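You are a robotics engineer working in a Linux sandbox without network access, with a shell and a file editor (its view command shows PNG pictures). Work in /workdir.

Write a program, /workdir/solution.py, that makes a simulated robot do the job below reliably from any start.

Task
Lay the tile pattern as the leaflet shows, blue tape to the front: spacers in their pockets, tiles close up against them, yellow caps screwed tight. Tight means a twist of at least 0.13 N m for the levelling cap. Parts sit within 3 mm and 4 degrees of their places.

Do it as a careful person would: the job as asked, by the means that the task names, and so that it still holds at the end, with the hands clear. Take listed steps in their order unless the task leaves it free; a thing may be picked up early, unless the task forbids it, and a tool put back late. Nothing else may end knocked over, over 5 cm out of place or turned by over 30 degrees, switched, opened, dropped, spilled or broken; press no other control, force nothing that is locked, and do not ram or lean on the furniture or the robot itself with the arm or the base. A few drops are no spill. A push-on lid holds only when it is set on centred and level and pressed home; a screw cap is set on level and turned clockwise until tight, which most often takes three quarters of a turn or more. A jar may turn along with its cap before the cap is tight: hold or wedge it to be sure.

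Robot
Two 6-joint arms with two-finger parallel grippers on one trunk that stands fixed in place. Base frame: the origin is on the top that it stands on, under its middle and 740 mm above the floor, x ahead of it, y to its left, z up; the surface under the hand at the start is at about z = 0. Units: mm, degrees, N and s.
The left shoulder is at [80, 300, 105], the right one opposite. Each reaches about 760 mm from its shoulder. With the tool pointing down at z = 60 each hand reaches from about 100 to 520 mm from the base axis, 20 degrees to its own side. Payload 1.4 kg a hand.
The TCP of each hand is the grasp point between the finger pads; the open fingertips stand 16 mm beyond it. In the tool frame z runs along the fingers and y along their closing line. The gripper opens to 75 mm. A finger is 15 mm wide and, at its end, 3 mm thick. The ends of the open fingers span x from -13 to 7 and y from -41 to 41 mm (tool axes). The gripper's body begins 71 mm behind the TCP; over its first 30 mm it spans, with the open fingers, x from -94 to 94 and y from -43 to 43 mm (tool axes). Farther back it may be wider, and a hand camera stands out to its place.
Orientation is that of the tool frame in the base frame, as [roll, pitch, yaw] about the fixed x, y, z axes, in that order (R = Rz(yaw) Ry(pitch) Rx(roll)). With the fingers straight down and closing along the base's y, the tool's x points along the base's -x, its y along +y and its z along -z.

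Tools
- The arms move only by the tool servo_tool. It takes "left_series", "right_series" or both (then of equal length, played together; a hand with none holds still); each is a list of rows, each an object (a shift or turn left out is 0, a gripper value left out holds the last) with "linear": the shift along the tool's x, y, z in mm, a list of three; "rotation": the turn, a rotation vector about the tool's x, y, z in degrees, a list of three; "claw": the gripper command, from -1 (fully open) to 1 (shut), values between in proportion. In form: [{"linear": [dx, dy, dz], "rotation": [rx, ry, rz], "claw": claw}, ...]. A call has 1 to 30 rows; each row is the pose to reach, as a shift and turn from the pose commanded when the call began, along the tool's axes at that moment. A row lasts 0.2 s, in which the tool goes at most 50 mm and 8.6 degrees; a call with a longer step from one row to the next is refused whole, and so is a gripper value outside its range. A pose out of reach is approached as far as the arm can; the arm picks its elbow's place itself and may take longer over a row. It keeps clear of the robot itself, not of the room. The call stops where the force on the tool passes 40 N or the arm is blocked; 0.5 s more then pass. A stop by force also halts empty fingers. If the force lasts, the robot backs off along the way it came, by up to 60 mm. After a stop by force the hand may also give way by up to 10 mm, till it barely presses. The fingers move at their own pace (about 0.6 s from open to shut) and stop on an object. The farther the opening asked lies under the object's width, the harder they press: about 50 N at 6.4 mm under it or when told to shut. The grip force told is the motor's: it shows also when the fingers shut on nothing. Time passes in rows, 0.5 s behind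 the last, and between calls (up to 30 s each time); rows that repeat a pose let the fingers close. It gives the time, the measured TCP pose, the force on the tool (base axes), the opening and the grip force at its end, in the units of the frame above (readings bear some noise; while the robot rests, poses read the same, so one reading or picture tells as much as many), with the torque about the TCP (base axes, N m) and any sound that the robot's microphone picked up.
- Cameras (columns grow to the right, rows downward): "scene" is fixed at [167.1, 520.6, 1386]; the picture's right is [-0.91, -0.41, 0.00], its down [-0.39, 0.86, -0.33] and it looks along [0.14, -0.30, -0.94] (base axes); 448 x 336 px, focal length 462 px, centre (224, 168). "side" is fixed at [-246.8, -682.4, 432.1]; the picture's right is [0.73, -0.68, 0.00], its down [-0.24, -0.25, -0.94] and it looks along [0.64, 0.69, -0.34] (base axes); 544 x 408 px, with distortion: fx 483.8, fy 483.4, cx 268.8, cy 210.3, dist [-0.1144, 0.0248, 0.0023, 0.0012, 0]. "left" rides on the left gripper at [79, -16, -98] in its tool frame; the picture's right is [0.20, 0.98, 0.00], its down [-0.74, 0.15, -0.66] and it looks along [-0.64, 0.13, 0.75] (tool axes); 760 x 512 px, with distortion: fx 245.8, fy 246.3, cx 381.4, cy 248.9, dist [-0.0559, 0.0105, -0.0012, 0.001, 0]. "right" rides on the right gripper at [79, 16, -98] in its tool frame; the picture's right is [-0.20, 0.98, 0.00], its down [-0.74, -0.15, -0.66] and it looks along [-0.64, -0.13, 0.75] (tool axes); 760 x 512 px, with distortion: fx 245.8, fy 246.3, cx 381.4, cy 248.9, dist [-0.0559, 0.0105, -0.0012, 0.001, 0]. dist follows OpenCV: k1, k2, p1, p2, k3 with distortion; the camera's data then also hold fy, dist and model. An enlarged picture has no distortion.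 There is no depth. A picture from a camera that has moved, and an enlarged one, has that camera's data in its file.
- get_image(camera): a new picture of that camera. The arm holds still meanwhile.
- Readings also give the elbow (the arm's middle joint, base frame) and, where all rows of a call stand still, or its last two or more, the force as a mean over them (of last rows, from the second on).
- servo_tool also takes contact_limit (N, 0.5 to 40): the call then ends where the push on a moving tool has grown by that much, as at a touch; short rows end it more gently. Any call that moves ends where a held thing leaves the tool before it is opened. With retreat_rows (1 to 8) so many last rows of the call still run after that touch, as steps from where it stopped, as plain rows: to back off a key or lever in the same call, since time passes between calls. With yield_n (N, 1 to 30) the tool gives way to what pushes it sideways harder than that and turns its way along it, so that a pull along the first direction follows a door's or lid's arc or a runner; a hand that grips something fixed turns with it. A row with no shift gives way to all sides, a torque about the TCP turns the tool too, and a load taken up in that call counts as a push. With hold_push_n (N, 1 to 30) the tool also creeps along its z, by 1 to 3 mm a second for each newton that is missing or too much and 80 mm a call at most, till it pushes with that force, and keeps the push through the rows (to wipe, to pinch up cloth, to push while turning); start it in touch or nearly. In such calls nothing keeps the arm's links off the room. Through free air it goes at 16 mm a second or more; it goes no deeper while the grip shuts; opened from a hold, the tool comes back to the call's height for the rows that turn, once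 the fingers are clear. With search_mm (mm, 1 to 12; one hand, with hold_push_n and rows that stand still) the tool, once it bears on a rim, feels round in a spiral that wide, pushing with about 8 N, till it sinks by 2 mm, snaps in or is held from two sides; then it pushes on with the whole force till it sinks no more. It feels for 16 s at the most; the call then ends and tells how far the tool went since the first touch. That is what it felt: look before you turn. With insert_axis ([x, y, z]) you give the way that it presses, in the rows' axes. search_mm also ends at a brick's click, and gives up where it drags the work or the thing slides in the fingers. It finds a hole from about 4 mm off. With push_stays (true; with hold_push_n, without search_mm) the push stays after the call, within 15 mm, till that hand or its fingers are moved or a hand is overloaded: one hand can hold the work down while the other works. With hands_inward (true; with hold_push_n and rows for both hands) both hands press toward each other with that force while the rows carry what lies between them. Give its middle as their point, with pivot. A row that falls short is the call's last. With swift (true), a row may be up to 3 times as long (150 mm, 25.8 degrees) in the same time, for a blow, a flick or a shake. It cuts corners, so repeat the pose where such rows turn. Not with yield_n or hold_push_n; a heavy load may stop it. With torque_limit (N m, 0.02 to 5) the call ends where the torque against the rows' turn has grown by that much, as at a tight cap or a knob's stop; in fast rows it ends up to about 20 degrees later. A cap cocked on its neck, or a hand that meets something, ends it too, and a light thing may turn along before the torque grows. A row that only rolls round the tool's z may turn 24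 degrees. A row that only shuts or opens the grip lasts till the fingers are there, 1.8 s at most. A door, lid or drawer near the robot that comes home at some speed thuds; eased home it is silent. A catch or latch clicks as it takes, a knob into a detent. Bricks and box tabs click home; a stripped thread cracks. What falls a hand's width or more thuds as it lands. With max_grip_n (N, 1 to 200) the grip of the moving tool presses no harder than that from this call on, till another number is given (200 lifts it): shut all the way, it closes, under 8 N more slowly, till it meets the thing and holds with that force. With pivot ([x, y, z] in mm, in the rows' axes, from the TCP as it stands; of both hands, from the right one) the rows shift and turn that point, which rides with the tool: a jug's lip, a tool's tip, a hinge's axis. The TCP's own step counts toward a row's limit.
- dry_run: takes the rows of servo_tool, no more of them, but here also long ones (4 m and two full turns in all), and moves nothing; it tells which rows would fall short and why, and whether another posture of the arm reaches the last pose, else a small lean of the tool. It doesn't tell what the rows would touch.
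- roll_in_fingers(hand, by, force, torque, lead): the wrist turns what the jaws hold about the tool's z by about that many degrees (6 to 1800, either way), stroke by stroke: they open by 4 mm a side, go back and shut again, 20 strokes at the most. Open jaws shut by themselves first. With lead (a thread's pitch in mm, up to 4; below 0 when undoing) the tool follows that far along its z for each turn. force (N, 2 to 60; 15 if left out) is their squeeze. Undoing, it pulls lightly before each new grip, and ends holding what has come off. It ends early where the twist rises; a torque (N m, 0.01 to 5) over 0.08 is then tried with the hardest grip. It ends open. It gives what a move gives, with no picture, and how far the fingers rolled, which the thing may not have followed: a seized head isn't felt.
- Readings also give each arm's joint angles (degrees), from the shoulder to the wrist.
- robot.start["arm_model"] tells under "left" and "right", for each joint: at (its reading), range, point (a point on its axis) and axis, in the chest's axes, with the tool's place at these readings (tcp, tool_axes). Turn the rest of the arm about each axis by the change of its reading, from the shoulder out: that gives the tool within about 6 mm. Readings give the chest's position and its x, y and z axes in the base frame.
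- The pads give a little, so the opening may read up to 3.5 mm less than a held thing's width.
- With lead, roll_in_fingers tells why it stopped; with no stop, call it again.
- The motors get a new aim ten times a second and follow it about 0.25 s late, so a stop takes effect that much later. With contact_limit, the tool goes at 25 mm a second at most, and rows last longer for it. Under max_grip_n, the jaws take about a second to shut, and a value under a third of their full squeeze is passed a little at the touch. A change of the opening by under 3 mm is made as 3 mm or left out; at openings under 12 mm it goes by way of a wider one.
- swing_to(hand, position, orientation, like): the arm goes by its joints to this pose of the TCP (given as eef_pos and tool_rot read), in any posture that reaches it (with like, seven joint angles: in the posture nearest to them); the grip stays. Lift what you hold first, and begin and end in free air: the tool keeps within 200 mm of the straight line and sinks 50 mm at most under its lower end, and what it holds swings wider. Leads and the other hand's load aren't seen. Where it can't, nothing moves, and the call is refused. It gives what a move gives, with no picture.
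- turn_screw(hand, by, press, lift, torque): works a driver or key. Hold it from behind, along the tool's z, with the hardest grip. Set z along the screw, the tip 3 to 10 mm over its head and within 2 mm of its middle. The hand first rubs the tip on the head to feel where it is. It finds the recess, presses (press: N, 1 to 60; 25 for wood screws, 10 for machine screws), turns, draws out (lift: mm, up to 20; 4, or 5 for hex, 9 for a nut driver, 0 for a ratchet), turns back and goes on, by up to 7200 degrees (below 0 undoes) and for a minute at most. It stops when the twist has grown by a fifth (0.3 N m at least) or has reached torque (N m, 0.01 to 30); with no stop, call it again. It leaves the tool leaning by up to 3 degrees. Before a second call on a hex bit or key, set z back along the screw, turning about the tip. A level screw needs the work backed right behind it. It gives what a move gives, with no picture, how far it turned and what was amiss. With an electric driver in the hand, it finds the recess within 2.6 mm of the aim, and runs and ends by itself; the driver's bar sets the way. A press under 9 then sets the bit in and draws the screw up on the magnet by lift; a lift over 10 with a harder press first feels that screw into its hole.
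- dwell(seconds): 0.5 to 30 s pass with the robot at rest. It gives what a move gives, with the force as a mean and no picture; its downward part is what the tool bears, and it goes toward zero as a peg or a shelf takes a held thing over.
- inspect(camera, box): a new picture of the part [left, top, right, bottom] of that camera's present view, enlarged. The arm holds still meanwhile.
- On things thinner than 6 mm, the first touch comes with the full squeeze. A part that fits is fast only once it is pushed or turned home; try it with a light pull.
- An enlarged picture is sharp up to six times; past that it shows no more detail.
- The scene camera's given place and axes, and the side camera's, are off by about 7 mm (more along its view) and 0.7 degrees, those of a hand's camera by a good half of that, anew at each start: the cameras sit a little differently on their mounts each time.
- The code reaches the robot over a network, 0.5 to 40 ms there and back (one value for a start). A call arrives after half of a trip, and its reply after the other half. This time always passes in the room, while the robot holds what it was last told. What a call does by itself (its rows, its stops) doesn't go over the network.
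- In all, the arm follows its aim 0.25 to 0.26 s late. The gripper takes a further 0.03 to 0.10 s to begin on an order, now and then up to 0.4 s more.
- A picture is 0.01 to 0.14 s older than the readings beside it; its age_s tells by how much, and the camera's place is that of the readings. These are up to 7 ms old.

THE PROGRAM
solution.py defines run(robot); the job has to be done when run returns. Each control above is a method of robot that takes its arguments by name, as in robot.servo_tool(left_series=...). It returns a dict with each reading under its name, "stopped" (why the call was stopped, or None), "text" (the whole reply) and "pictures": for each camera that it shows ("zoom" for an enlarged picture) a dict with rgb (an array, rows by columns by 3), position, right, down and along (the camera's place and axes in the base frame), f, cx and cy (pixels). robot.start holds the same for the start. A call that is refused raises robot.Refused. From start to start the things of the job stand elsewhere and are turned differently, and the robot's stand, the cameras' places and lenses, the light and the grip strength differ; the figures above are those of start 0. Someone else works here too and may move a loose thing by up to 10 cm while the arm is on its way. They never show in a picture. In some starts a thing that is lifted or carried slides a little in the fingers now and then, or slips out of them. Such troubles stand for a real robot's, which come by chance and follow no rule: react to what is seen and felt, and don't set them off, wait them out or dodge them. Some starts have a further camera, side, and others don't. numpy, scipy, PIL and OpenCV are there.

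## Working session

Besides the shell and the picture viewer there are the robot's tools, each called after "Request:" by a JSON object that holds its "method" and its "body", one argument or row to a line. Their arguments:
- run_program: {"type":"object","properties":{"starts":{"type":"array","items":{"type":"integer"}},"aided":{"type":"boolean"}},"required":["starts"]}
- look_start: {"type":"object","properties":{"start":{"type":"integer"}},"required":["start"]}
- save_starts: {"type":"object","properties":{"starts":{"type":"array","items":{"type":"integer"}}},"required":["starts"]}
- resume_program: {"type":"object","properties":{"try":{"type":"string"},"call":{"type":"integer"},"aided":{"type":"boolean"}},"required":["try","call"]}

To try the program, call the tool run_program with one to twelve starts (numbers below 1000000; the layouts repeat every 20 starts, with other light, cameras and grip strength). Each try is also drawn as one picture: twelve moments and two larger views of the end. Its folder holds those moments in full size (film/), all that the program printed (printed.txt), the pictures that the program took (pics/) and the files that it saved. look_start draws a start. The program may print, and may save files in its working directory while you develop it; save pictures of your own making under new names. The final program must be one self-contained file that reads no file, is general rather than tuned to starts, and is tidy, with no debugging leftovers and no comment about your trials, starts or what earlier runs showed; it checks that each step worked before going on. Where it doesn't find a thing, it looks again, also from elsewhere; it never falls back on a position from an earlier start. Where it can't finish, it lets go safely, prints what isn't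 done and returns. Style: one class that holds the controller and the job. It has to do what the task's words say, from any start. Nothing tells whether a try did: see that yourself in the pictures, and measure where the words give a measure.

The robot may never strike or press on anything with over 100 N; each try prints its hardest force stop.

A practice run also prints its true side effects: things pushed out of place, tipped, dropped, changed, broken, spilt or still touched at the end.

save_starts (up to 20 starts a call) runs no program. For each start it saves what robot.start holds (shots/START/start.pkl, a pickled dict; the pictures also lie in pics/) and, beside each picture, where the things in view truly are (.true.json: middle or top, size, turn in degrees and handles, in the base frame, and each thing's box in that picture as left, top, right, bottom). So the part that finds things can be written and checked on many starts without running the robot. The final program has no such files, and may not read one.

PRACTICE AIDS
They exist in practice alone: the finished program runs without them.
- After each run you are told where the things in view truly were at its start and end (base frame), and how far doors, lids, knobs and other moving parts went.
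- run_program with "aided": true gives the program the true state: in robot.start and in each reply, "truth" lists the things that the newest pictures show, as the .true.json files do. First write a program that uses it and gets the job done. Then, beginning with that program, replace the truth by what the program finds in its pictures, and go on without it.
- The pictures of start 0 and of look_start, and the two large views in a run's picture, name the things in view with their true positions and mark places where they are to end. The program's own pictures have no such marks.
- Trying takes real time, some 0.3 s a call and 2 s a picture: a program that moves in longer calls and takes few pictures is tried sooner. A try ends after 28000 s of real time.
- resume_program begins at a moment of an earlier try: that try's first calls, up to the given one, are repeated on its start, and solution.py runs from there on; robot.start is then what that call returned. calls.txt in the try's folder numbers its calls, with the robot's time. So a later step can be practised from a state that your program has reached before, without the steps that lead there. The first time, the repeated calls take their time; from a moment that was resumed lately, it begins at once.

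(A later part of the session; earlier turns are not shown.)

View /workdir/tmp/a.png

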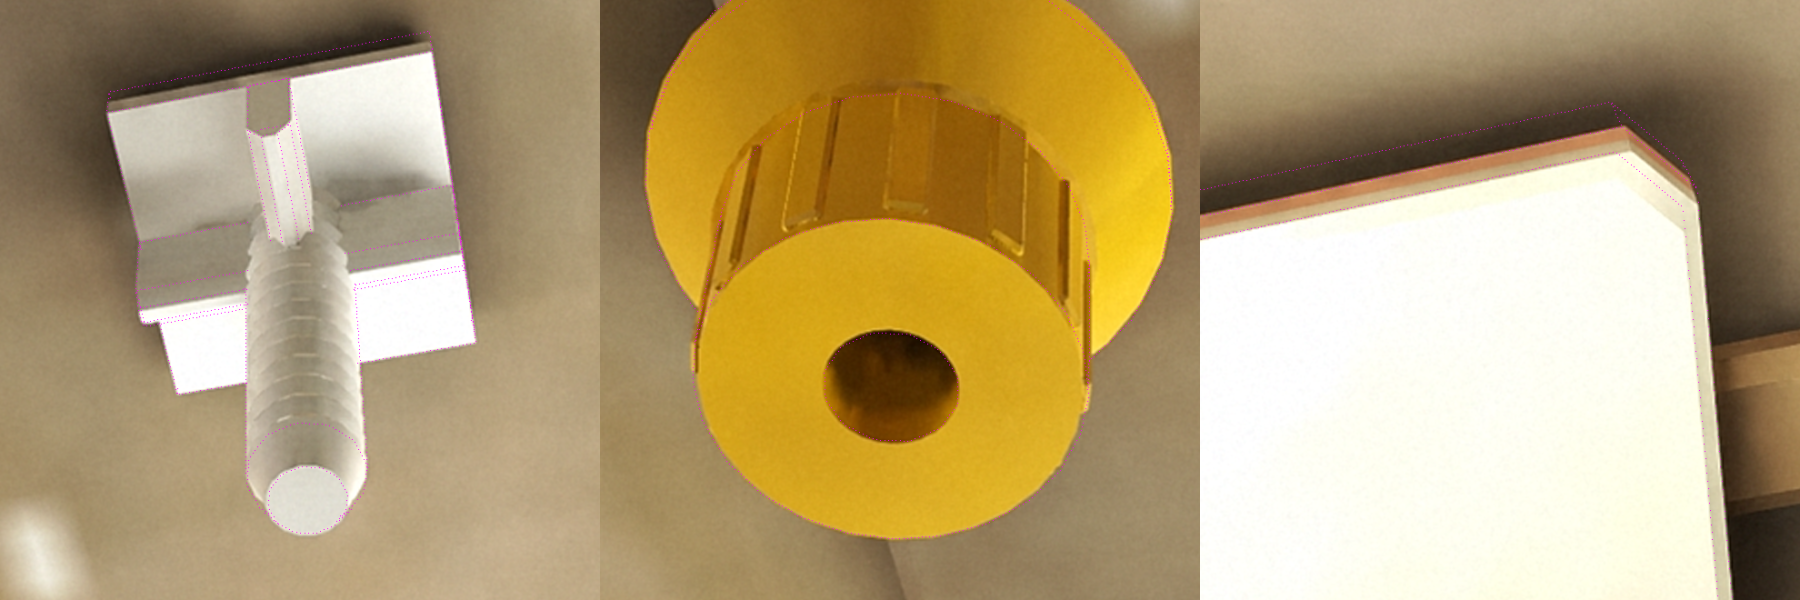

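```bash
cd /workdir; ls dev runs tmp; cat dev/xlib.py
```

```text
dev:
an2.py
e1.py
e2.py
e3.py
kfit.py
kfit2.py
mont.py
t.py
v1.py
vlib.py
xlib.py

runs:
002_start12
003_start1
004_start0
005_start0
005_start22
006_start0
006_start14
006_start2
006_start5
006_start6
006_start7

tmp:
a.png
b.png
boardfits.pkl
fing.pkl
kin.pkl
scenes0.png
scenes1.png
import numpy as np, pickle, cv2, time
from scipy.spatial.transform import Rotation as Rot
def pose(r,h):
    T=np.eye(4); T[:3,:3]=Rot.from_euler('xyz',r[h+'_tool_rot'],degrees=True).as_matrix(); T[:3,3]=r[h+'_eef_pos']; return T
def down(p,heading=0,lean=0):
    T=np.eye(4); T[:3,:3]=(Rot.from_euler('z',heading,degrees=True)*Rot.from_euler('y',-lean,degrees=True)).as_matrix()@np.diag([-1.,1,-1]); T[:3,3]=p; return T
class X:
    def __init__(s,robot):
        s.rb=robot; s.r=robot.start; s.log=[]; s.cmd={h:pose(s.r,h) for h in('left','right')}
    def servo(s,h,rows,**k):
        s.r=s.rb.servo_tool(**{h+'_series':rows},**k)
        D=np.eye(4); D[:3,:3]=Rot.from_rotvec(rows[-1].get('rotation',[0,0,0]),degrees=True).as_matrix(); D[:3,3]=rows[-1].get('linear',[0,0,0])
        s.cmd[h]=s.cmd[h]@D
        s.log.append(dict(kind='servo',h=h,rows=rows,k=k,cmd=s.cmd[h].copy(),r={a:b for a,b in s.r.items() if a!='pictures'}))
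        if s.r['stopped']: print('STOP',s.r['stopped'])
        return s.r
    def rel(s,h,D,step=30,hold=0,claw=None,**k):
        v=D[:3,3]; w=Rot.from_matrix(D[:3,:3]).as_rotvec(degrees=True)
        n=int(max(1,np.ceil(np.linalg.norm(v)/step),np.ceil(np.linalg.norm(w)/8)))
        rows=[{'linear':(v*(i+1)/n).tolist(),'rotation':(w*(i+1)/n).tolist()} for i in range(n)]
        rows+= [dict(rows[-1]) for _ in range(hold)]
        if claw is not None:
            for r in rows: r['claw']=claw
        return s.servo(h,rows,**k)
    def cmdto(s,h,T,**k): return s.rel(h,np.linalg.inv(s.cmd[h])@T,**k)
    def goto(s,h,T,it=2,**k):
        s.cmdto(h,T,**k)
        for i in range(it):
            s.rel(h,np.linalg.inv(pose(s.r,h))@T)
    def err(s,h,T):
        M=pose(s.r,h); return np.round(M[:3,3]-T[:3,3],1), np.round(Rot.from_matrix(M[:3,:3]@T[:3,:3].T).as_rotvec(degrees=True),1)
    def pic(s,cam,box=None,tag=''):
        r=s.rb.get_image(camera=cam) if box is None else s.rb.inspect(camera=cam,box=[float(b) for b in box])
        p=list(r['pictures'].values())[0]
        s.log.append(dict(kind='pic',cam=cam,box=box,tag=tag,p=p,truth=r.get('truth'),r={a:b for a,b in s.r.items() if a!='pictures'}))
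        return p
    def save(s): pickle.dump(s.log,open('log.pkl','wb'))
def proj(p,X):
    d=np.array(X,float)-p['position']; x=d@p['right']/(d@p['along']); y=d@p['down']/(d@p['along'])
    if 'dist' in p:
        k1,k2,p1,p2,k3=p['dist']; r2=x*x+y*y; g=1+k1*r2+k2*r2*r2
        x,y=x*g+2*p1*x*y+p2*(r2+2*x*x),y*g+p1*(r2+2*y*y)+2*p2*x*y
    return np.array([p['cx']+p['f']*x,p['cy']+p.get('fy',p['f'])*y])
class Kin:
    def __init__(s,start,h):
        m=start['arm_model'][h]; s.idx=[0,1,3,4,5,6]; c=np.array(start['chest position'])
        s.at=np.array(m['at'])[s.idx]; s.rng=np.array(m['range'])[s.idx]; s.pt=np.array(m['point'])[s.idx]+c
        s.ax=np.array(m['axis'])[s.idx]; s.ax/=np.linalg.norm(s.ax,axis=1)[:,None]
        s.T0=np.eye(4); s.T0[:3,:3]=Rot.from_matrix(np.array(m['tool_axes']).T).as_matrix(); s.T0[:3,3]=np.array(m['tcp'])+c
    def fk(s,q):
        T=np.eye(4); P=[];A=[]
        Rs=Rot.from_rotvec(s.ax*np.radians(q-s.at)[:,None]).as_matrix()
        for i in range(6):
            P.append(T[:3,:3]@s.pt[i]+T[:3,3]); A.append(T[:3,:3]@s.ax[i])
            E=np.eye(4); E[:3,:3]=Rs[i]; E[:3,3]=s.pt[i]-Rs[i]@s.pt[i]; T=T@E
        T=T@s.T0; A=np.array(A); J=np.vstack([np.cross(A,T[:3,3]-np.array(P)).T*np.pi/180,A.T])
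        return T,J
    def ik(s,T,q=None):
        q=(s.at if q is None else q).copy()
        for i in range(40):
            F,J=s.fk(q); e=np.r_[T[:3,3]-F[:3,3],Rot.from_matrix(T[:3,:3]@F[:3,:3].T).as_rotvec(degrees=True)]
            if np.abs(e).max()<.005: return q,(np.minimum(q-s.rng[:,0],s.rng[:,1]-q)).min()
            d=np.linalg.solve(J.T@J+1e-3*np.eye(6),J.T@e); q=q+d*min(1,25/np.abs(d).max())
        return q,-99
```

```bash
cd /workdir; cat dev/vlib.py; cat dev/v1.py; cat dev/mont.py
```

```text
import sys; sys.path.insert(0,'/workdir/dev')
from xlib import *
from mont import mont
import json,glob,os
np.set_printoptions(precision=2,suppress=True,linewidth=200)
def loadpic(f):
    p=json.load(open(f[:-4]+'.json')); p={k:(np.array(v) if isinstance(v,list) else v) for k,v in p.items()}
    p['rgb']=cv2.imread(f)[:,:,::-1].copy(); p['file']=f; return p
def camT(p):
    T=np.eye(4); T[:3,:3]=Rot.from_matrix(np.c_[p['right'],p['down'],p['along']]).as_matrix(); T[:3,3]=p['position']; return T
def pj(p,Xc):
    z=np.maximum(Xc[...,2],1e-3); x=Xc[...,0]/z; y=Xc[...,1]/z
    if 'dist' in p:
        k1,k2,p1,p2,k3=p['dist']; r2=np.minimum(x*x+y*y,6); g=1+k1*r2+k2*r2*r2
        x,y=x*g+2*p1*x*y+p2*(r2+2*x*x),y*g+p1*(r2+2*y*y)+2*p2*x*y
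    return np.stack([p['cx']+p['f']*x,p['cy']+p.get('fy',p['f'])*y],-1)
def ap(T,X): return np.asarray(X,float)@T[:3,:3].T+T[:3,3]
inv=np.linalg.inv
def frame(x=0,y=0,z=0,yaw=0):
    T=np.eye(4); T[:3,:3]=Rot.from_euler('z',yaw,degrees=True).as_matrix(); T[:3,3]=x,y,z; return T
def twist(v):
    T=np.eye(4); T[:3,:3]=Rot.from_rotvec(v[3:],degrees=True).as_matrix(); T[:3,3]=v[:3]; return T
def untwist(T): return np.r_[T[:3,3],Rot.from_matrix(T[:3,:3]).as_rotvec(degrees=True)]
def ortho(p,CO,ur,vr,res=1,z=0):
    U,V=np.meshgrid(np.arange(ur[0],ur[1],res),np.arange(vr[1],vr[0],-res))
    uv=pj(p,ap(CO,np.stack([U,V,U*0+z],-1))).astype(np.float32)-.5
    return cv2.remap(p['rgb'],uv[...,0],uv[...,1],cv2.INTER_LINEAR)
from vlib import *
from scipy.spatial import ConvexHull
from scipy.ndimage import gaussian_filter1d
from types import SimpleNamespace as NS
import itertools
def solid(points,grow=-.15):
    eq=np.unique(np.round(ConvexHull(points).equations,4),axis=0); eq[:,3]-=grow; return eq
def moved(planes,T): return planes@inv(T)
def hidden(eye,pts,solids):
    out=np.zeros(len(pts),bool)
    for S in solids:
        a=S[:,:3]@eye+S[:,3]; b=pts@S[:,:3].T+S[:,3]
        with np.errstate(divide='ignore',invalid='ignore'): t=a/(a-b)
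        t0=np.where((a>0)&(b<=0),t,0).max(1); t1=np.where((a<=0)&(b>0),t,1).min(1)
        out|=(t0<t1)&~((a>0)&(b>0)).any(1)
    return out
def rect(a,b,z,u=0,v=0): return np.array([[u-a,v-b,z],[u+a,v-b,z],[u+a,v+b,z],[u-a,v+b,z]],float)
def loop(P,sign=0,tag=0): return [np.r_[a,b,sign,tag] for a,b in zip(P,np.roll(P,-1,0))]
def posts(P,Q,tag=0): return [np.r_[a,b,0,tag] for a,b in zip(P,Q)]
def board_shape(g):
    pu,pv,ph,pd,r0,r1,rv,rh,tu,t0,t1=g
    E=loop(rect(168,115,0),1,0)+loop(rect(168,115,-12),0,1)+loop(rect(tu,(t1-t0)/2,0.2,0,-(t0+t1)/2),-1,2)
    S=[solid(np.r_[rect(168,115,-pd-.1),rect(168,115,-12)])]
    for s in(-1,1):
        top,bot=rect((r1-r0)/2,rv,rh,s*(r0+r1)/2),rect((r1-r0)/2,rv,0,s*(r0+r1)/2)
        E+=loop(top,0,3)+loop(bot,0,3)+posts(top,bot,3); S.append(solid(np.r_[top,bot]))
        for t in(-1,1): E+=loop(rect(ph,ph,0,s*pu,t*pv),-1,4)+loop(rect(ph,ph,-pd,s*pu,t*pv),0,5)
    for a,b in((-168,-pu-ph),(-pu+ph,pu-ph),(pu+ph,168)): S.append(solid(np.r_[rect((b-a)/2,115,0,(a+b)/2),rect((b-a)/2,115,-12,(a+b)/2)]))
    for a,b in((-115,-pv-ph),(-pv+ph,pv-ph),(pv+ph,115)): S.append(solid(np.r_[rect(168,(b-a)/2,0,0,(a+b)/2),rect(168,(b-a)/2,-12,0,(a+b)/2)]))
    return NS(edges=np.array(E),solids=S)
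G0=np.array([51.5,26.5,13,4,154,166,95,10,50,101,113.])
def gripper_solids(w):
    S=[]
    for s in(-1,1):
        lev=[(16,-6,1.3),(-16,-33,7),(-52,-62,27),(-75,-70,27)]
        for (z0,x0,t0),(z1,x1,t1) in zip(lev,lev[1:]):
            S.append(solid(np.array([[x,s*(w/2+y),z] for z,xx,t in((z0,x0,t0),(z1,x1,t1)) for x in(7,xx) for y in(0,t)]),1))
    S.append(solid(np.r_[rect(45,70,-55,-37),rect(45,70,-200,-37)],1))
    return S
def view(p,TC=None,w=75):
    v=NS(p=p,img=cv2.GaussianBlur(p['rgb'].astype(np.float32),(0,0),.6),cam=camT(p),maps={},solids=[])
    if TC is not None: v.solids=[moved(S,inv(TC)) for S in gripper_solids(w)]
    return v
def samples(v,shape,CO,spacing=4,solids=(),most=40):
    E=shape.edges; A,B=E[:,:3],E[:,3:6]
    n=np.clip(np.linalg.norm(pj(v.p,ap(CO,A))-pj(v.p,ap(CO,B)),axis=1)/spacing,1,most).astype(int)
    k=np.repeat(np.arange(len(E)),n); t=(np.arange(n.sum())-np.repeat(np.cumsum(n)-n,n)+.5)/n[k]
    P=A[k]+t[:,None]*(B-A)[k]; X=ap(CO,P); uv=pj(v.p,X); H,W=v.img.shape[:2]
    ok=(X[:,2]>20)&(uv>3).all(1)&(uv[:,0]<W-3)&(uv[:,1]<H-3)&(np.hypot(X[:,0],X[:,1])<2.3*X[:,2])
    k,t,P,X=k[ok],t[ok],P[ok],X[ok]
    ok=~hidden(inv(CO)[:3,3],P,shape.solids)&~hidden(np.zeros(3),X,list(v.solids)+list(solids))
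    D=(B-A)[k]; D/=np.linalg.norm(D,axis=1)[:,None]
    return P[ok],D[ok],k[ok],t[ok]
def normals(v,CO,P,D):
    uv=pj(v.p,ap(CO,P)); t=pj(v.p,ap(CO,P+.1*D))-uv; t/=np.linalg.norm(t,axis=1)[:,None]+1e-12
    return uv,t,np.c_[t[:,1],-t[:,0]]
def edge_map(v,blur):
    if 0 not in v.maps:
        I=cv2.GaussianBlur(v.img,(0,0),.8); gx=cv2.Sobel(I,-1,1,0)/8; gy=cv2.Sobel(I,-1,0,1)/8
        xx,yy,xy=(gx*gx).sum(2),(gy*gy).sum(2),(gx*gy).sum(2)
        v.maps[0]=np.dstack([xx-yy,2*xy])/(xx+yy+40)[...,None]
    if blur not in v.maps: v.maps[blur]=cv2.GaussianBlur(v.maps[0],(0,0),blur)
    return v.maps[blur]
def scores(v,P,D,poses,blur):
    M=edge_map(v,blur); out=[]
    for i in range(0,len(poses),2000):
        T=poses[i:i+2000].astype(np.float32); X=P.astype(np.float32)@T[:,:3,:3].transpose(0,2,1)+T[:,None,:3,3]
        uv=pj(v.p,X).astype(np.float32); t=pj(v.p,X+D.astype(np.float32)@T[:,:3,:3].transpose(0,2,1))-uv
        m=cv2.remap(M,uv[...,0]-.5,uv[...,1]-.5,cv2.INTER_LINEAR)
        out.append((((t[...,1]**2-t[...,0]**2)*m[...,0]-2*t[...,0]*t[...,1]*m[...,1])/((t*t).sum(-1)+1e-9)).mean(1))
    return np.concatenate(out)
def twists(V):
    T=np.tile(np.eye(4),(len(V),1,1)); T[:,:3,:3]=Rot.from_rotvec(V[:,3:],degrees=True).as_matrix(); T[:,:3,3]=V[:,:3]; return T
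def profiles(v,uv,t,n,reach,sign):
    step=np.maximum(reach/16,.4); s=np.arange(-20,21)
    xy=(uv[:,None,None]+(step[:,None]*s)[:,:,None,None]*n[:,None,None]+np.array([-1.3,0,1.3])[:,None]*t[:,None,None]-.5).astype(np.float32)
    pr=cv2.remap(v.img,xy.reshape(len(uv),-1,2),None,cv2.INTER_LINEAR,borderMode=cv2.BORDER_REPLICATE).reshape(len(uv),41,3,3).mean(2)
    g=gaussian_filter1d(pr,1.2,axis=1,order=1,mode='nearest')/np.minimum(step,1)[:,None,None]
    r=np.linalg.norm(g,axis=2)*(sign[:,None]*g.sum(2)>=0)
    a,b,c=r[:,:-2],r[:,1:-1],r[:,2:]; peak=(b>a)&(b>=c)
    at=(s[1:-1]+np.where(peak,.5*(a-c)/np.minimum(a-2*b+c,-1e-6),0))*step[:,None]
    return at,np.where(peak,b*b/(b*b+36),0)
def fit(v,shape,CO,sigma,reaches,x0=None,solids=(),spacing=4):
    x=np.zeros(6) if x0 is None else x0.copy(); W0=np.diag(1/np.array(sigma,float)**2)
    for reach in reaches:
        T=CO@twist(x); P,D,k,tt=samples(v,shape,T,spacing,solids)
        if len(P)<8: return None
        uv,t,n=normals(v,T,P,D); scale=v.p['f']/ap(T,P)[:,2]
        J=np.stack([((pj(v.p,ap(CO@twist(x+.01*e),P))-uv)*n).sum(1)/.01 for e in np.eye(6)],1)
        R=np.maximum(reach*scale,2.); at,q=profiles(v,uv,t,n,R,shape.edges[k,6]); dx=np.zeros(6); rows=np.arange(len(P))
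        for shrink in(.6,.45,.33,.25):
            sg=np.maximum(R*shrink,.6); pred=J@dx
            w=q*np.exp(-.5*((at-pred[:,None])/sg[:,None])**2); j=w.argmax(1); d=at[rows,j]; w=w[rows,j]
            ww=w/(sg*2)**2; H=J.T@(J*ww[:,None])+W0
            dx=np.linalg.solve(H,J.T@(ww*d)-W0@x)
        x=x+dx
    return NS(T=CO@twist(x),x=x,q=w.mean(),n=len(P),cov=inv(H),P=P,k=k,t=tt,w=w,uv=uv+n*d[:,None],nrm=n,res=d-J@dx)
def draw(v,shape,T,solids=(),s=1,r=None):
    im=cv2.resize(v.p['rgb'][:,:,::-1],None,fx=s,fy=s,interpolation=cv2.INTER_CUBIC); P,D,k,t=samples(v,shape,T,4/s,solids,200)
    for u in pj(v.p,ap(T,P))*s: im[int(u[1]),int(u[0])]=(255,0,255)
    return im
def find_board(v,shape,CO,span=36,yaw=10,tilt=4):
    P,D,k,t=samples(v,shape,CO,10); keep=np.isin(shape.edges[k,7],(0,2,3,4)); P,D=P[keep],D[keep]
    OC=inv(CO); piv=frame(*OC[:3,3]); base=CO@piv
    g=np.arange(-span,span+1,6.)
    V=np.array(list(itertools.product(g,g,[0],[-tilt,0,tilt],[-tilt,0,tilt],np.arange(-yaw,yaw+1,2.5))))
    poses=base@twists(V)@inv(piv); sc=scores(v,P,D,poses,4)
    best=None; tried=[]
    for i in np.argsort(-sc)[:300]:
        if any(np.abs(ap(poses[i],P)-ap(T,P)).max()<18 for T in tried): continue
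        tried.append(poses[i])
        r=fit(v,shape,poses[i],[20,20,10,4,4,5],[10,6,3,1.5],spacing=6)
        if r and (best is None or r.q*r.n**.5>best.q*best.n**.5): best=r
        if len(tried)==5: break
    return best
def ring(r,z,n=24):
    a=np.arange(n)*2*np.pi/n; return np.c_[r*np.cos(a),r*np.sin(a),np.full(n,z)]
def flanks(eye,r0,z0,r1,z1):
    d=np.hypot(*eye[:2]); c=(r0+(r1-r0)*(eye[2]-z0)/(z1-z0))/d
    if abs(c)>=1: return []
    a=np.arctan2(eye[1],eye[0])+np.array([-1,1])*np.arccos(c)
    return [np.r_[r0*np.cos(b),r0*np.sin(b),z0,r1*np.cos(b),r1*np.sin(b),z1,0,9] for b in a]
def spacer_shape(g,eye):
    hb,tb,hr,zr,zb,ht,rs,zc,rt,H=g
    top,bot=rect(hb,hb,tb),rect(hb,hb,0); E=loop(top)+loop(bot)+posts(top,bot); S=[solid(np.r_[top,bot])]
    for a in(0,90):
        F=frame(yaw=a); L=[ap(F,rect(hb,w,z)) for w,z in((hr,tb),(hr,zb),(ht,zr))]
        E+=loop(L[0])+loop(L[1])+loop(L[2])+posts(L[0],L[1])+posts(L[1],L[2]); S.append(solid(np.concatenate(L)))
    E+=loop(ring(rt,H,12))+loop(ring(rs,zc,12))+flanks(eye,rs,zr,rs,zc)+flanks(eye,rs,zc,rt,H)
    S.append(solid(np.r_[ring(rs,tb,12),ring(rs,zc,12),ring(rt,H,12)]))
    return NS(edges=np.array(E),solids=S)
def cap_shape(g,eye):
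    rf,zf,rb,zb,rh,H=g
    E=loop(ring(rf,0))+loop(ring(rf,zf))+loop(ring(rb,zb))+loop(ring(rb,H))+loop(ring(rh,H,12))+flanks(eye,rb,zb,rb,H)
    return NS(edges=np.array(E),solids=[solid(np.r_[ring(rf,0),ring(rf,zf),ring(rb,zb)]),solid(np.r_[ring(rb,zb),ring(rb,H)])])
def octagon(a,b,c,z): return np.array([[-a+c,-b,z],[a-c,-b,z],[a,-b+c,z],[a,b-c,z],[a-c,b,z],[-a+c,b,z],[-a,b-c,z],[-a,-b+c,z]],float)
def tile_shape(g,eye=None):
    a,b,c,H,zb,bv,ct=g
    L=[octagon(a,b,c,0),octagon(a,b,c,zb),octagon(a-bv,b-bv,ct,H)]
    return NS(edges=np.array(loop(L[0])+loop(L[1])+loop(L[2])+posts(L[0],L[1])),solids=[solid(np.concatenate(L))])
def search(v,shape,CO,axes,blur,sigma,reaches,keep=4,spacing=5):
    P,D,k,t=samples(v,shape,CO,spacing)
    V=np.array(list(itertools.product(*axes)),float); sc=scores(v,P,D,CO@twists(V),blur); best=None; tried=[]
    for i in np.argsort(-sc)[:300]:
        if any(np.abs(ap(twist(V[i]),P)-ap(T,P)).max()<2.5 for T in tried): continue
        tried.append(twist(V[i])); r=fit(v,shape,CO,sigma,reaches,x0=V[i],spacing=spacing)
        if r and (best is None or r.q>best.q): best=r
        if len(tried)==keep: break
    return best
import sys,cv2,numpy as np
def mont(ims,cols,out='tmp/a.png',w=None):
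    ims=[cv2.imread(i) if isinstance(i,str) else i for i in ims]
    ims=[cv2.cvtColor(i,cv2.COLOR_GRAY2BGR) if i.ndim==2 else i for i in ims]
    W=w or max(i.shape[1] for i in ims)
    ims=[cv2.resize(i,(W,int(round(i.shape[0]*W/i.shape[1]))),interpolation=cv2.INTER_AREA if i.shape[1]>W else cv2.INTER_CUBIC) for i in ims]
    H=max(i.shape[0] for i in ims)
    ims=[cv2.copyMakeBorder(i,0,H-i.shape[0],0,0,cv2.BORDER_CONSTANT) for i in ims]
    while len(ims)%cols: ims.append(np.zeros_like(ims[0]))
    cv2.imwrite(out,np.vstack([np.hstack(ims[r:r+cols]) for r in range(0,len(ims),cols)]))
if __name__=='__main__':
    mont(sys.argv[3:],int(sys.argv[1]),w=int(sys.argv[2]) or None)
```

View /workdir/start0/pics/000_scene.png

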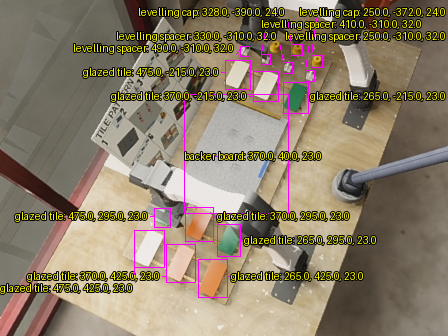

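```bash
cd /workdir; ls runs/004_start0/pics/*.png | head -50; ls runs/006_start0/pics/*.png; cat dev/e3.py; cat dev/kfit2.py; python3 - <<'E'
import pickle
s=pickle.load(open('shots/0/start.pkl','rb'))
print(s.keys()); print(s['arm_model'])
E
```

```text
runs/004_start0/pics/000_left.png
runs/004_start0/pics/000_right.png
runs/004_start0/pics/000_scene.png
runs/004_start0/pics/000_side.png
runs/004_start0/pics/009_right.png
runs/004_start0/pics/010_zoom.png
runs/004_start0/pics/019_right.png
runs/004_start0/pics/020_zoom.png
runs/004_start0/pics/029_right.png
runs/004_start0/pics/030_zoom.png
runs/004_start0/pics/040_right.png
runs/004_start0/pics/041_zoom.png
runs/004_start0/pics/050_right.png
runs/004_start0/pics/051_zoom.png
runs/004_start0/pics/060_right.png
runs/004_start0/pics/061_zoom.png
runs/004_start0/pics/070_right.png
runs/004_start0/pics/071_zoom.png
runs/006_start0/pics/000_left.png
runs/006_start0/pics/000_right.png
runs/006_start0/pics/000_scene.png
runs/006_start0/pics/000_side.png
runs/006_start0/pics/003_right.png
runs/006_start0/pics/006_right.png
runs/006_start0/pics/009_right.png
runs/006_start0/pics/011_right.png
runs/006_start0/pics/014_right.png
runs/006_start0/pics/016_right.png
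runs/006_start0/pics/017_zoom.png
runs/006_start0/pics/019_right.png
runs/006_start0/pics/021_right.png
runs/006_start0/pics/023_right.png
runs/006_start0/pics/025_right.png
runs/006_start0/pics/028_right.png
runs/006_start0/pics/030_right.png
runs/006_start0/pics/032_right.png
runs/006_start0/pics/035_right.png
runs/006_start0/pics/037_right.png
runs/006_start0/pics/039_right.png
runs/006_start0/pics/040_zoom.png
runs/006_start0/pics/042_right.png
runs/006_start0/pics/045_right.png
runs/006_start0/pics/047_right.png
runs/006_start0/pics/049_right.png
runs/006_start0/pics/051_right.png
runs/006_start0/pics/054_right.png
runs/006_start0/pics/057_right.png
runs/006_start0/pics/059_right.png
runs/006_start0/pics/062_right.png
runs/006_start0/pics/065_right.png
runs/006_start0/pics/066_zoom.png
runs/006_start0/pics/068_right.png
runs/006_start0/pics/070_right.png
runs/006_start0/pics/072_right.png
runs/006_start0/pics/074_right.png
runs/006_start0/pics/078_right.png
runs/006_start0/pics/079_zoom.png
runs/006_start0/pics/081_right.png
runs/006_start0/pics/082_zoom.png
runs/006_start0/pics/084_right.png
runs/006_start0/pics/085_zoom.png
runs/006_start0/pics/088_right.png
runs/006_start0/pics/089_zoom.png
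runs/006_start0/pics/095_left.png
runs/006_start0/pics/098_left.png
runs/006_start0/pics/100_left.png
runs/006_start0/pics/103_left.png
runs/006_start0/pics/105_left.png
runs/006_start0/pics/108_left.png
runs/006_start0/pics/109_zoom.png
runs/006_start0/pics/111_left.png
runs/006_start0/pics/113_left.png
runs/006_start0/pics/115_left.png
runs/006_start0/pics/117_left.png
runs/006_start0/pics/119_left.png
runs/006_start0/pics/122_left.png
runs/006_start0/pics/124_left.png
runs/006_start0/pics/126_left.png
runs/006_start0/pics/129_left.png
runs/006_start0/pics/131_left.png
runs/006_start0/pics/132_zoom.png
runs/006_start0/pics/134_left.png
runs/006_start0/pics/136_left.png
runs/006_start0/pics/138_left.png
runs/006_start0/pics/140_left.png
runs/006_start0/pics/143_left.png
runs/006_start0/pics/145_left.png
runs/006_start0/pics/147_left.png
runs/006_start0/pics/149_left.png
runs/006_start0/pics/152_left.png
runs/006_start0/pics/154_left.png
runs/006_start0/pics/155_zoom.png
runs/006_start0/pics/157_left.png
runs/006_start0/pics/160_left.png
runs/006_start0/pics/162_left.png
runs/006_start0/pics/164_left.png
runs/006_start0/pics/167_left.png
runs/006_start0/pics/168_zoom.png
runs/006_start0/pics/170_left.png
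runs/006_start0/pics/171_zoom.png
runs/006_start0/pics/173_left.png
runs/006_start0/pics/174_zoom.png
runs/006_start0/pics/177_left.png
runs/006_start0/pics/178_zoom.png
def run(robot):
    x=X(robot); rng=np.random.default_rng(1)
    b=[t for t in robot.start['truth'] if 'board' in t['name']][0]; c=np.array(b['centre'])
    K={h:Kin(robot.start,h) for h in('left','right')}
    def line(h,T):
        A=x.cmd[h]; qa,_=K[h].ik(A); qb,_=K[h].ik(T)
        n=int(max(2,np.ceil(np.linalg.norm(A[:3,3]-T[:3,3])/30),np.ceil(np.abs(qa-qb).max()/5)))
        rows=[]
        for i in range(1,n+1):
            F=K[h].fk(qa+(qb-qa)*i/n)[0] if i<n else T
            D=np.linalg.inv(A)@F; rows.append((F))
        for k in range(0,n,30):
            A=x.cmd[h]; rr=[]
            for F in rows[k:k+30]:
                D=np.linalg.inv(A)@F; rr.append({'linear':D[:3,3].tolist(),'rotation':Rot.from_matrix(D[:3,:3]).as_rotvec(degrees=True).tolist()})
            x.servo(h,rr)
    for h,sg in(('right',1),('left',-1)):
        home=down([280,-sg*330,150]); line(h,home); n=0
        while n<18:
            T=down([c[0]+rng.uniform(-90,40),c[1]+sg*rng.uniform(-150,60),rng.uniform(70,130)],sg*rng.uniform(-20,140),rng.uniform(-3,3))
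            q,m=K[h].ik(T)
            if m<3: continue
            line(h,T); x.pic(h,tag='board'); n+=1
            if n%6==0:
                x.pic(h,[190,60,570,316],tag='board2')
                for v in ([3,3,0],[-6,-6,0],[6,-6,0],[-6,6,0]):
                    U=x.cmd[h].copy(); U[:3,3]+=v; x.cmdto(h,U); x.pic(h,tag='small')
        line(h,down([c[0]-40,c[1]-sg*110,90],sg*90))
        for claw in(-1,-.35,.3,1):
            x.servo(h,[{'claw':claw}]*3); x.pic(h,tag='finger'); x.pic(h,[285,155,485,290],tag='fingerz')
        x.servo(h,[{'claw':-1}]); line(h,home)
    x.save()
from v1 import *
from scipy.optimize import least_squares
out=pickle.load(open('tmp/kin.pkl','rb'))
def lin(K,TC,q,qp,terms):
    T,J=K.fk(q); R=T[:3,:3]; Jt=np.vstack([R.T@J[:3],R.T@J[3:]])
    cols=[];sg=[]
    def add(c,s): cols.append(c); sg.append(s)
    for j in range(6): add(Jt[:,j],3)
    for j in range(6): add(np.eye(6)[j],4 if j<3 else .4)
    if 'gain' in terms:
        for j in range(6): add(Jt[:,j]*(q[j]-[35,25,80,75,90,0][j])/57,2)
    if 'grav' in terms:
        for j in(1,2,3): add(Jt[:,j]*J[2,j]/5,2)
    if 'base' in terms:
        for j in range(3): add(np.r_[R[j],0,0,0],3)
        for j in range(2): e=np.eye(3)[j]; add(np.r_[R.T@np.cross(e,T[:3,3]-K.pt[0])/57.3,R.T@e],.5)
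    if 'back' in terms:
        for j in range(6): add(Jt[:,j]*np.tanh((q[j]-qp[j])/.3),.3)
    return np.array(cols).T,np.array(sg)
for terms in([],['gain'],['grav'],['base'],['back'],['grav','back'],['gain','back'],['gain','grav','base','back']):
    rms=[];X=[]
    for (s,h),(K,TC,Q,W,R,fs) in out.items():
        x=None; Qp=np.r_[Q[:1],Q[:-1]]
        L=[lin(K,TC,q,qp,terms) for q,qp in zip(Q,Qp)]; sg=L[0][1]; x=np.zeros(len(sg)); wt=np.array([1,1,1,4,4,4])
        def res(x):
            r=[]
            for q,w,(A,_) in zip(Q,W,L):
                M=K.fk(q+x[:6])[0]@twist(A[:,6:]@x[6:])@TC; r.append(untwist(TC@inv(M)@w@inv(TC)))
            return np.array(r)
        for it in range(6):
            r=res(x); ww=wt/np.sqrt(1+((r*wt)**2).sum(1)/6)[:,None]; A=np.concatenate([a for a,_ in L])*ww.reshape(-1,1)
            x+=np.linalg.solve(A.T@A+np.diag(1/sg**2),A.T@(r*ww).ravel()-x/sg**2)
        r=res(x); rms.append(np.median(np.abs(r),0)*1.48); X.append(x)
    print(terms,np.mean(rms,0))
    if terms==['grav','back'] or terms==['gain','back']: print(np.array(X)[:,[0,1,2,3,4,5]+list(range(12,len(x)))])
dict_keys(['stopped', 'text', 't', 'left_eef_pos', 'left_tool_rot', 'left_ft_force', 'left_ft_torque', 'left_gripper_width', 'left_grip_force', 'left_joint angles', 'left_elbow', 'right_eef_pos', 'right_tool_rot', 'right_ft_force', 'right_ft_torque', 'right_gripper_width', 'right_grip_force', 'right_joint angles', 'right_elbow', 'chest position', 'chest axes', 'pictures', 'arm_model'])
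{'left': {'at': [0.39, 25.52, 0.0, 76.22, 79.23, 89.82, 0.51], 'range': [[-148.0, 173.0], [-88.0, 118.0], [0.0, 0.0], [2.0, 175.0], [-88.0, 88.0], [2.0, 178.0], [-118.0, 118.0]], 'point': [[60.0, 300.0, -40.9], [80.0, 299.8, 0.0], [80.0, 299.8, 0.0], [193.7, 299.1, 238.3], [445.8, 297.4, 247.2], [484.1, 297.1, 172.5], [444.0, 297.3, 137.9]], 'axis': [[0.0, 0.0, -1.0], [0.0068, 1.0, 0.0], [0.0, 0.0, 0.0], [0.0068, 1.0, 0.0], [0.0068, 1.0, 0.0], [0.9998, -0.0068, -0.0168], [0.0168, 0.0031, 0.9999]], 'slides': [False, False, False, False, False, False, False], 'tcp': [397.8, 296.8, 7.7], 'tool_axes': [[-0.9999, -0.0022, 0.0168], [-0.0022, 1.0, -0.003], [-0.0168, -0.0031, -0.9999]]}, 'right': {'at': [0.39, 26.64, 0.0, 73.19, 82.09, 89.71, 0.45], 'range': [[-148.0, 173.0], [-88.0, 118.0], [0.0, 0.0], [2.0, 175.0], [-88.0, 88.0], [2.0, 178.0], [-118.0, 118.0]], 'point': [[60.0, -300.0, -40.9], [80.0, -299.8, 0.0], [80.0, -299.8, 0.0], [198.4, -299.0, 236.0], [450.0, -297.3, 253.3], [487.0, -297.1, 178.0], [446.3, -297.2, 144.1]], 'axis': [[0.0, 0.0, 1.0], [-0.0068, 1.0, 0.0], [0.0, 0.0, 0.0], [-0.0068, 1.0, 0.0], [-0.0068, 1.0, 0.0], [-0.9994, -0.0068, 0.0336], [-0.0336, 0.0049, -0.9994]], 'slides': [False, False, False, False, False, False, False], 'tcp': [398.0, -296.5, 14.6], 'tool_axes': [[-0.9994, 0.001, 0.0336], [0.0012, 1.0, 0.0049], [-0.0336, 0.0049, -0.9994]]}}
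```

```bash
cd /workdir; python3 dev/mont.py 3 600 $(ls runs/004_start0/pics/*.png | tail -n 12)
```

```text
(no output)
```

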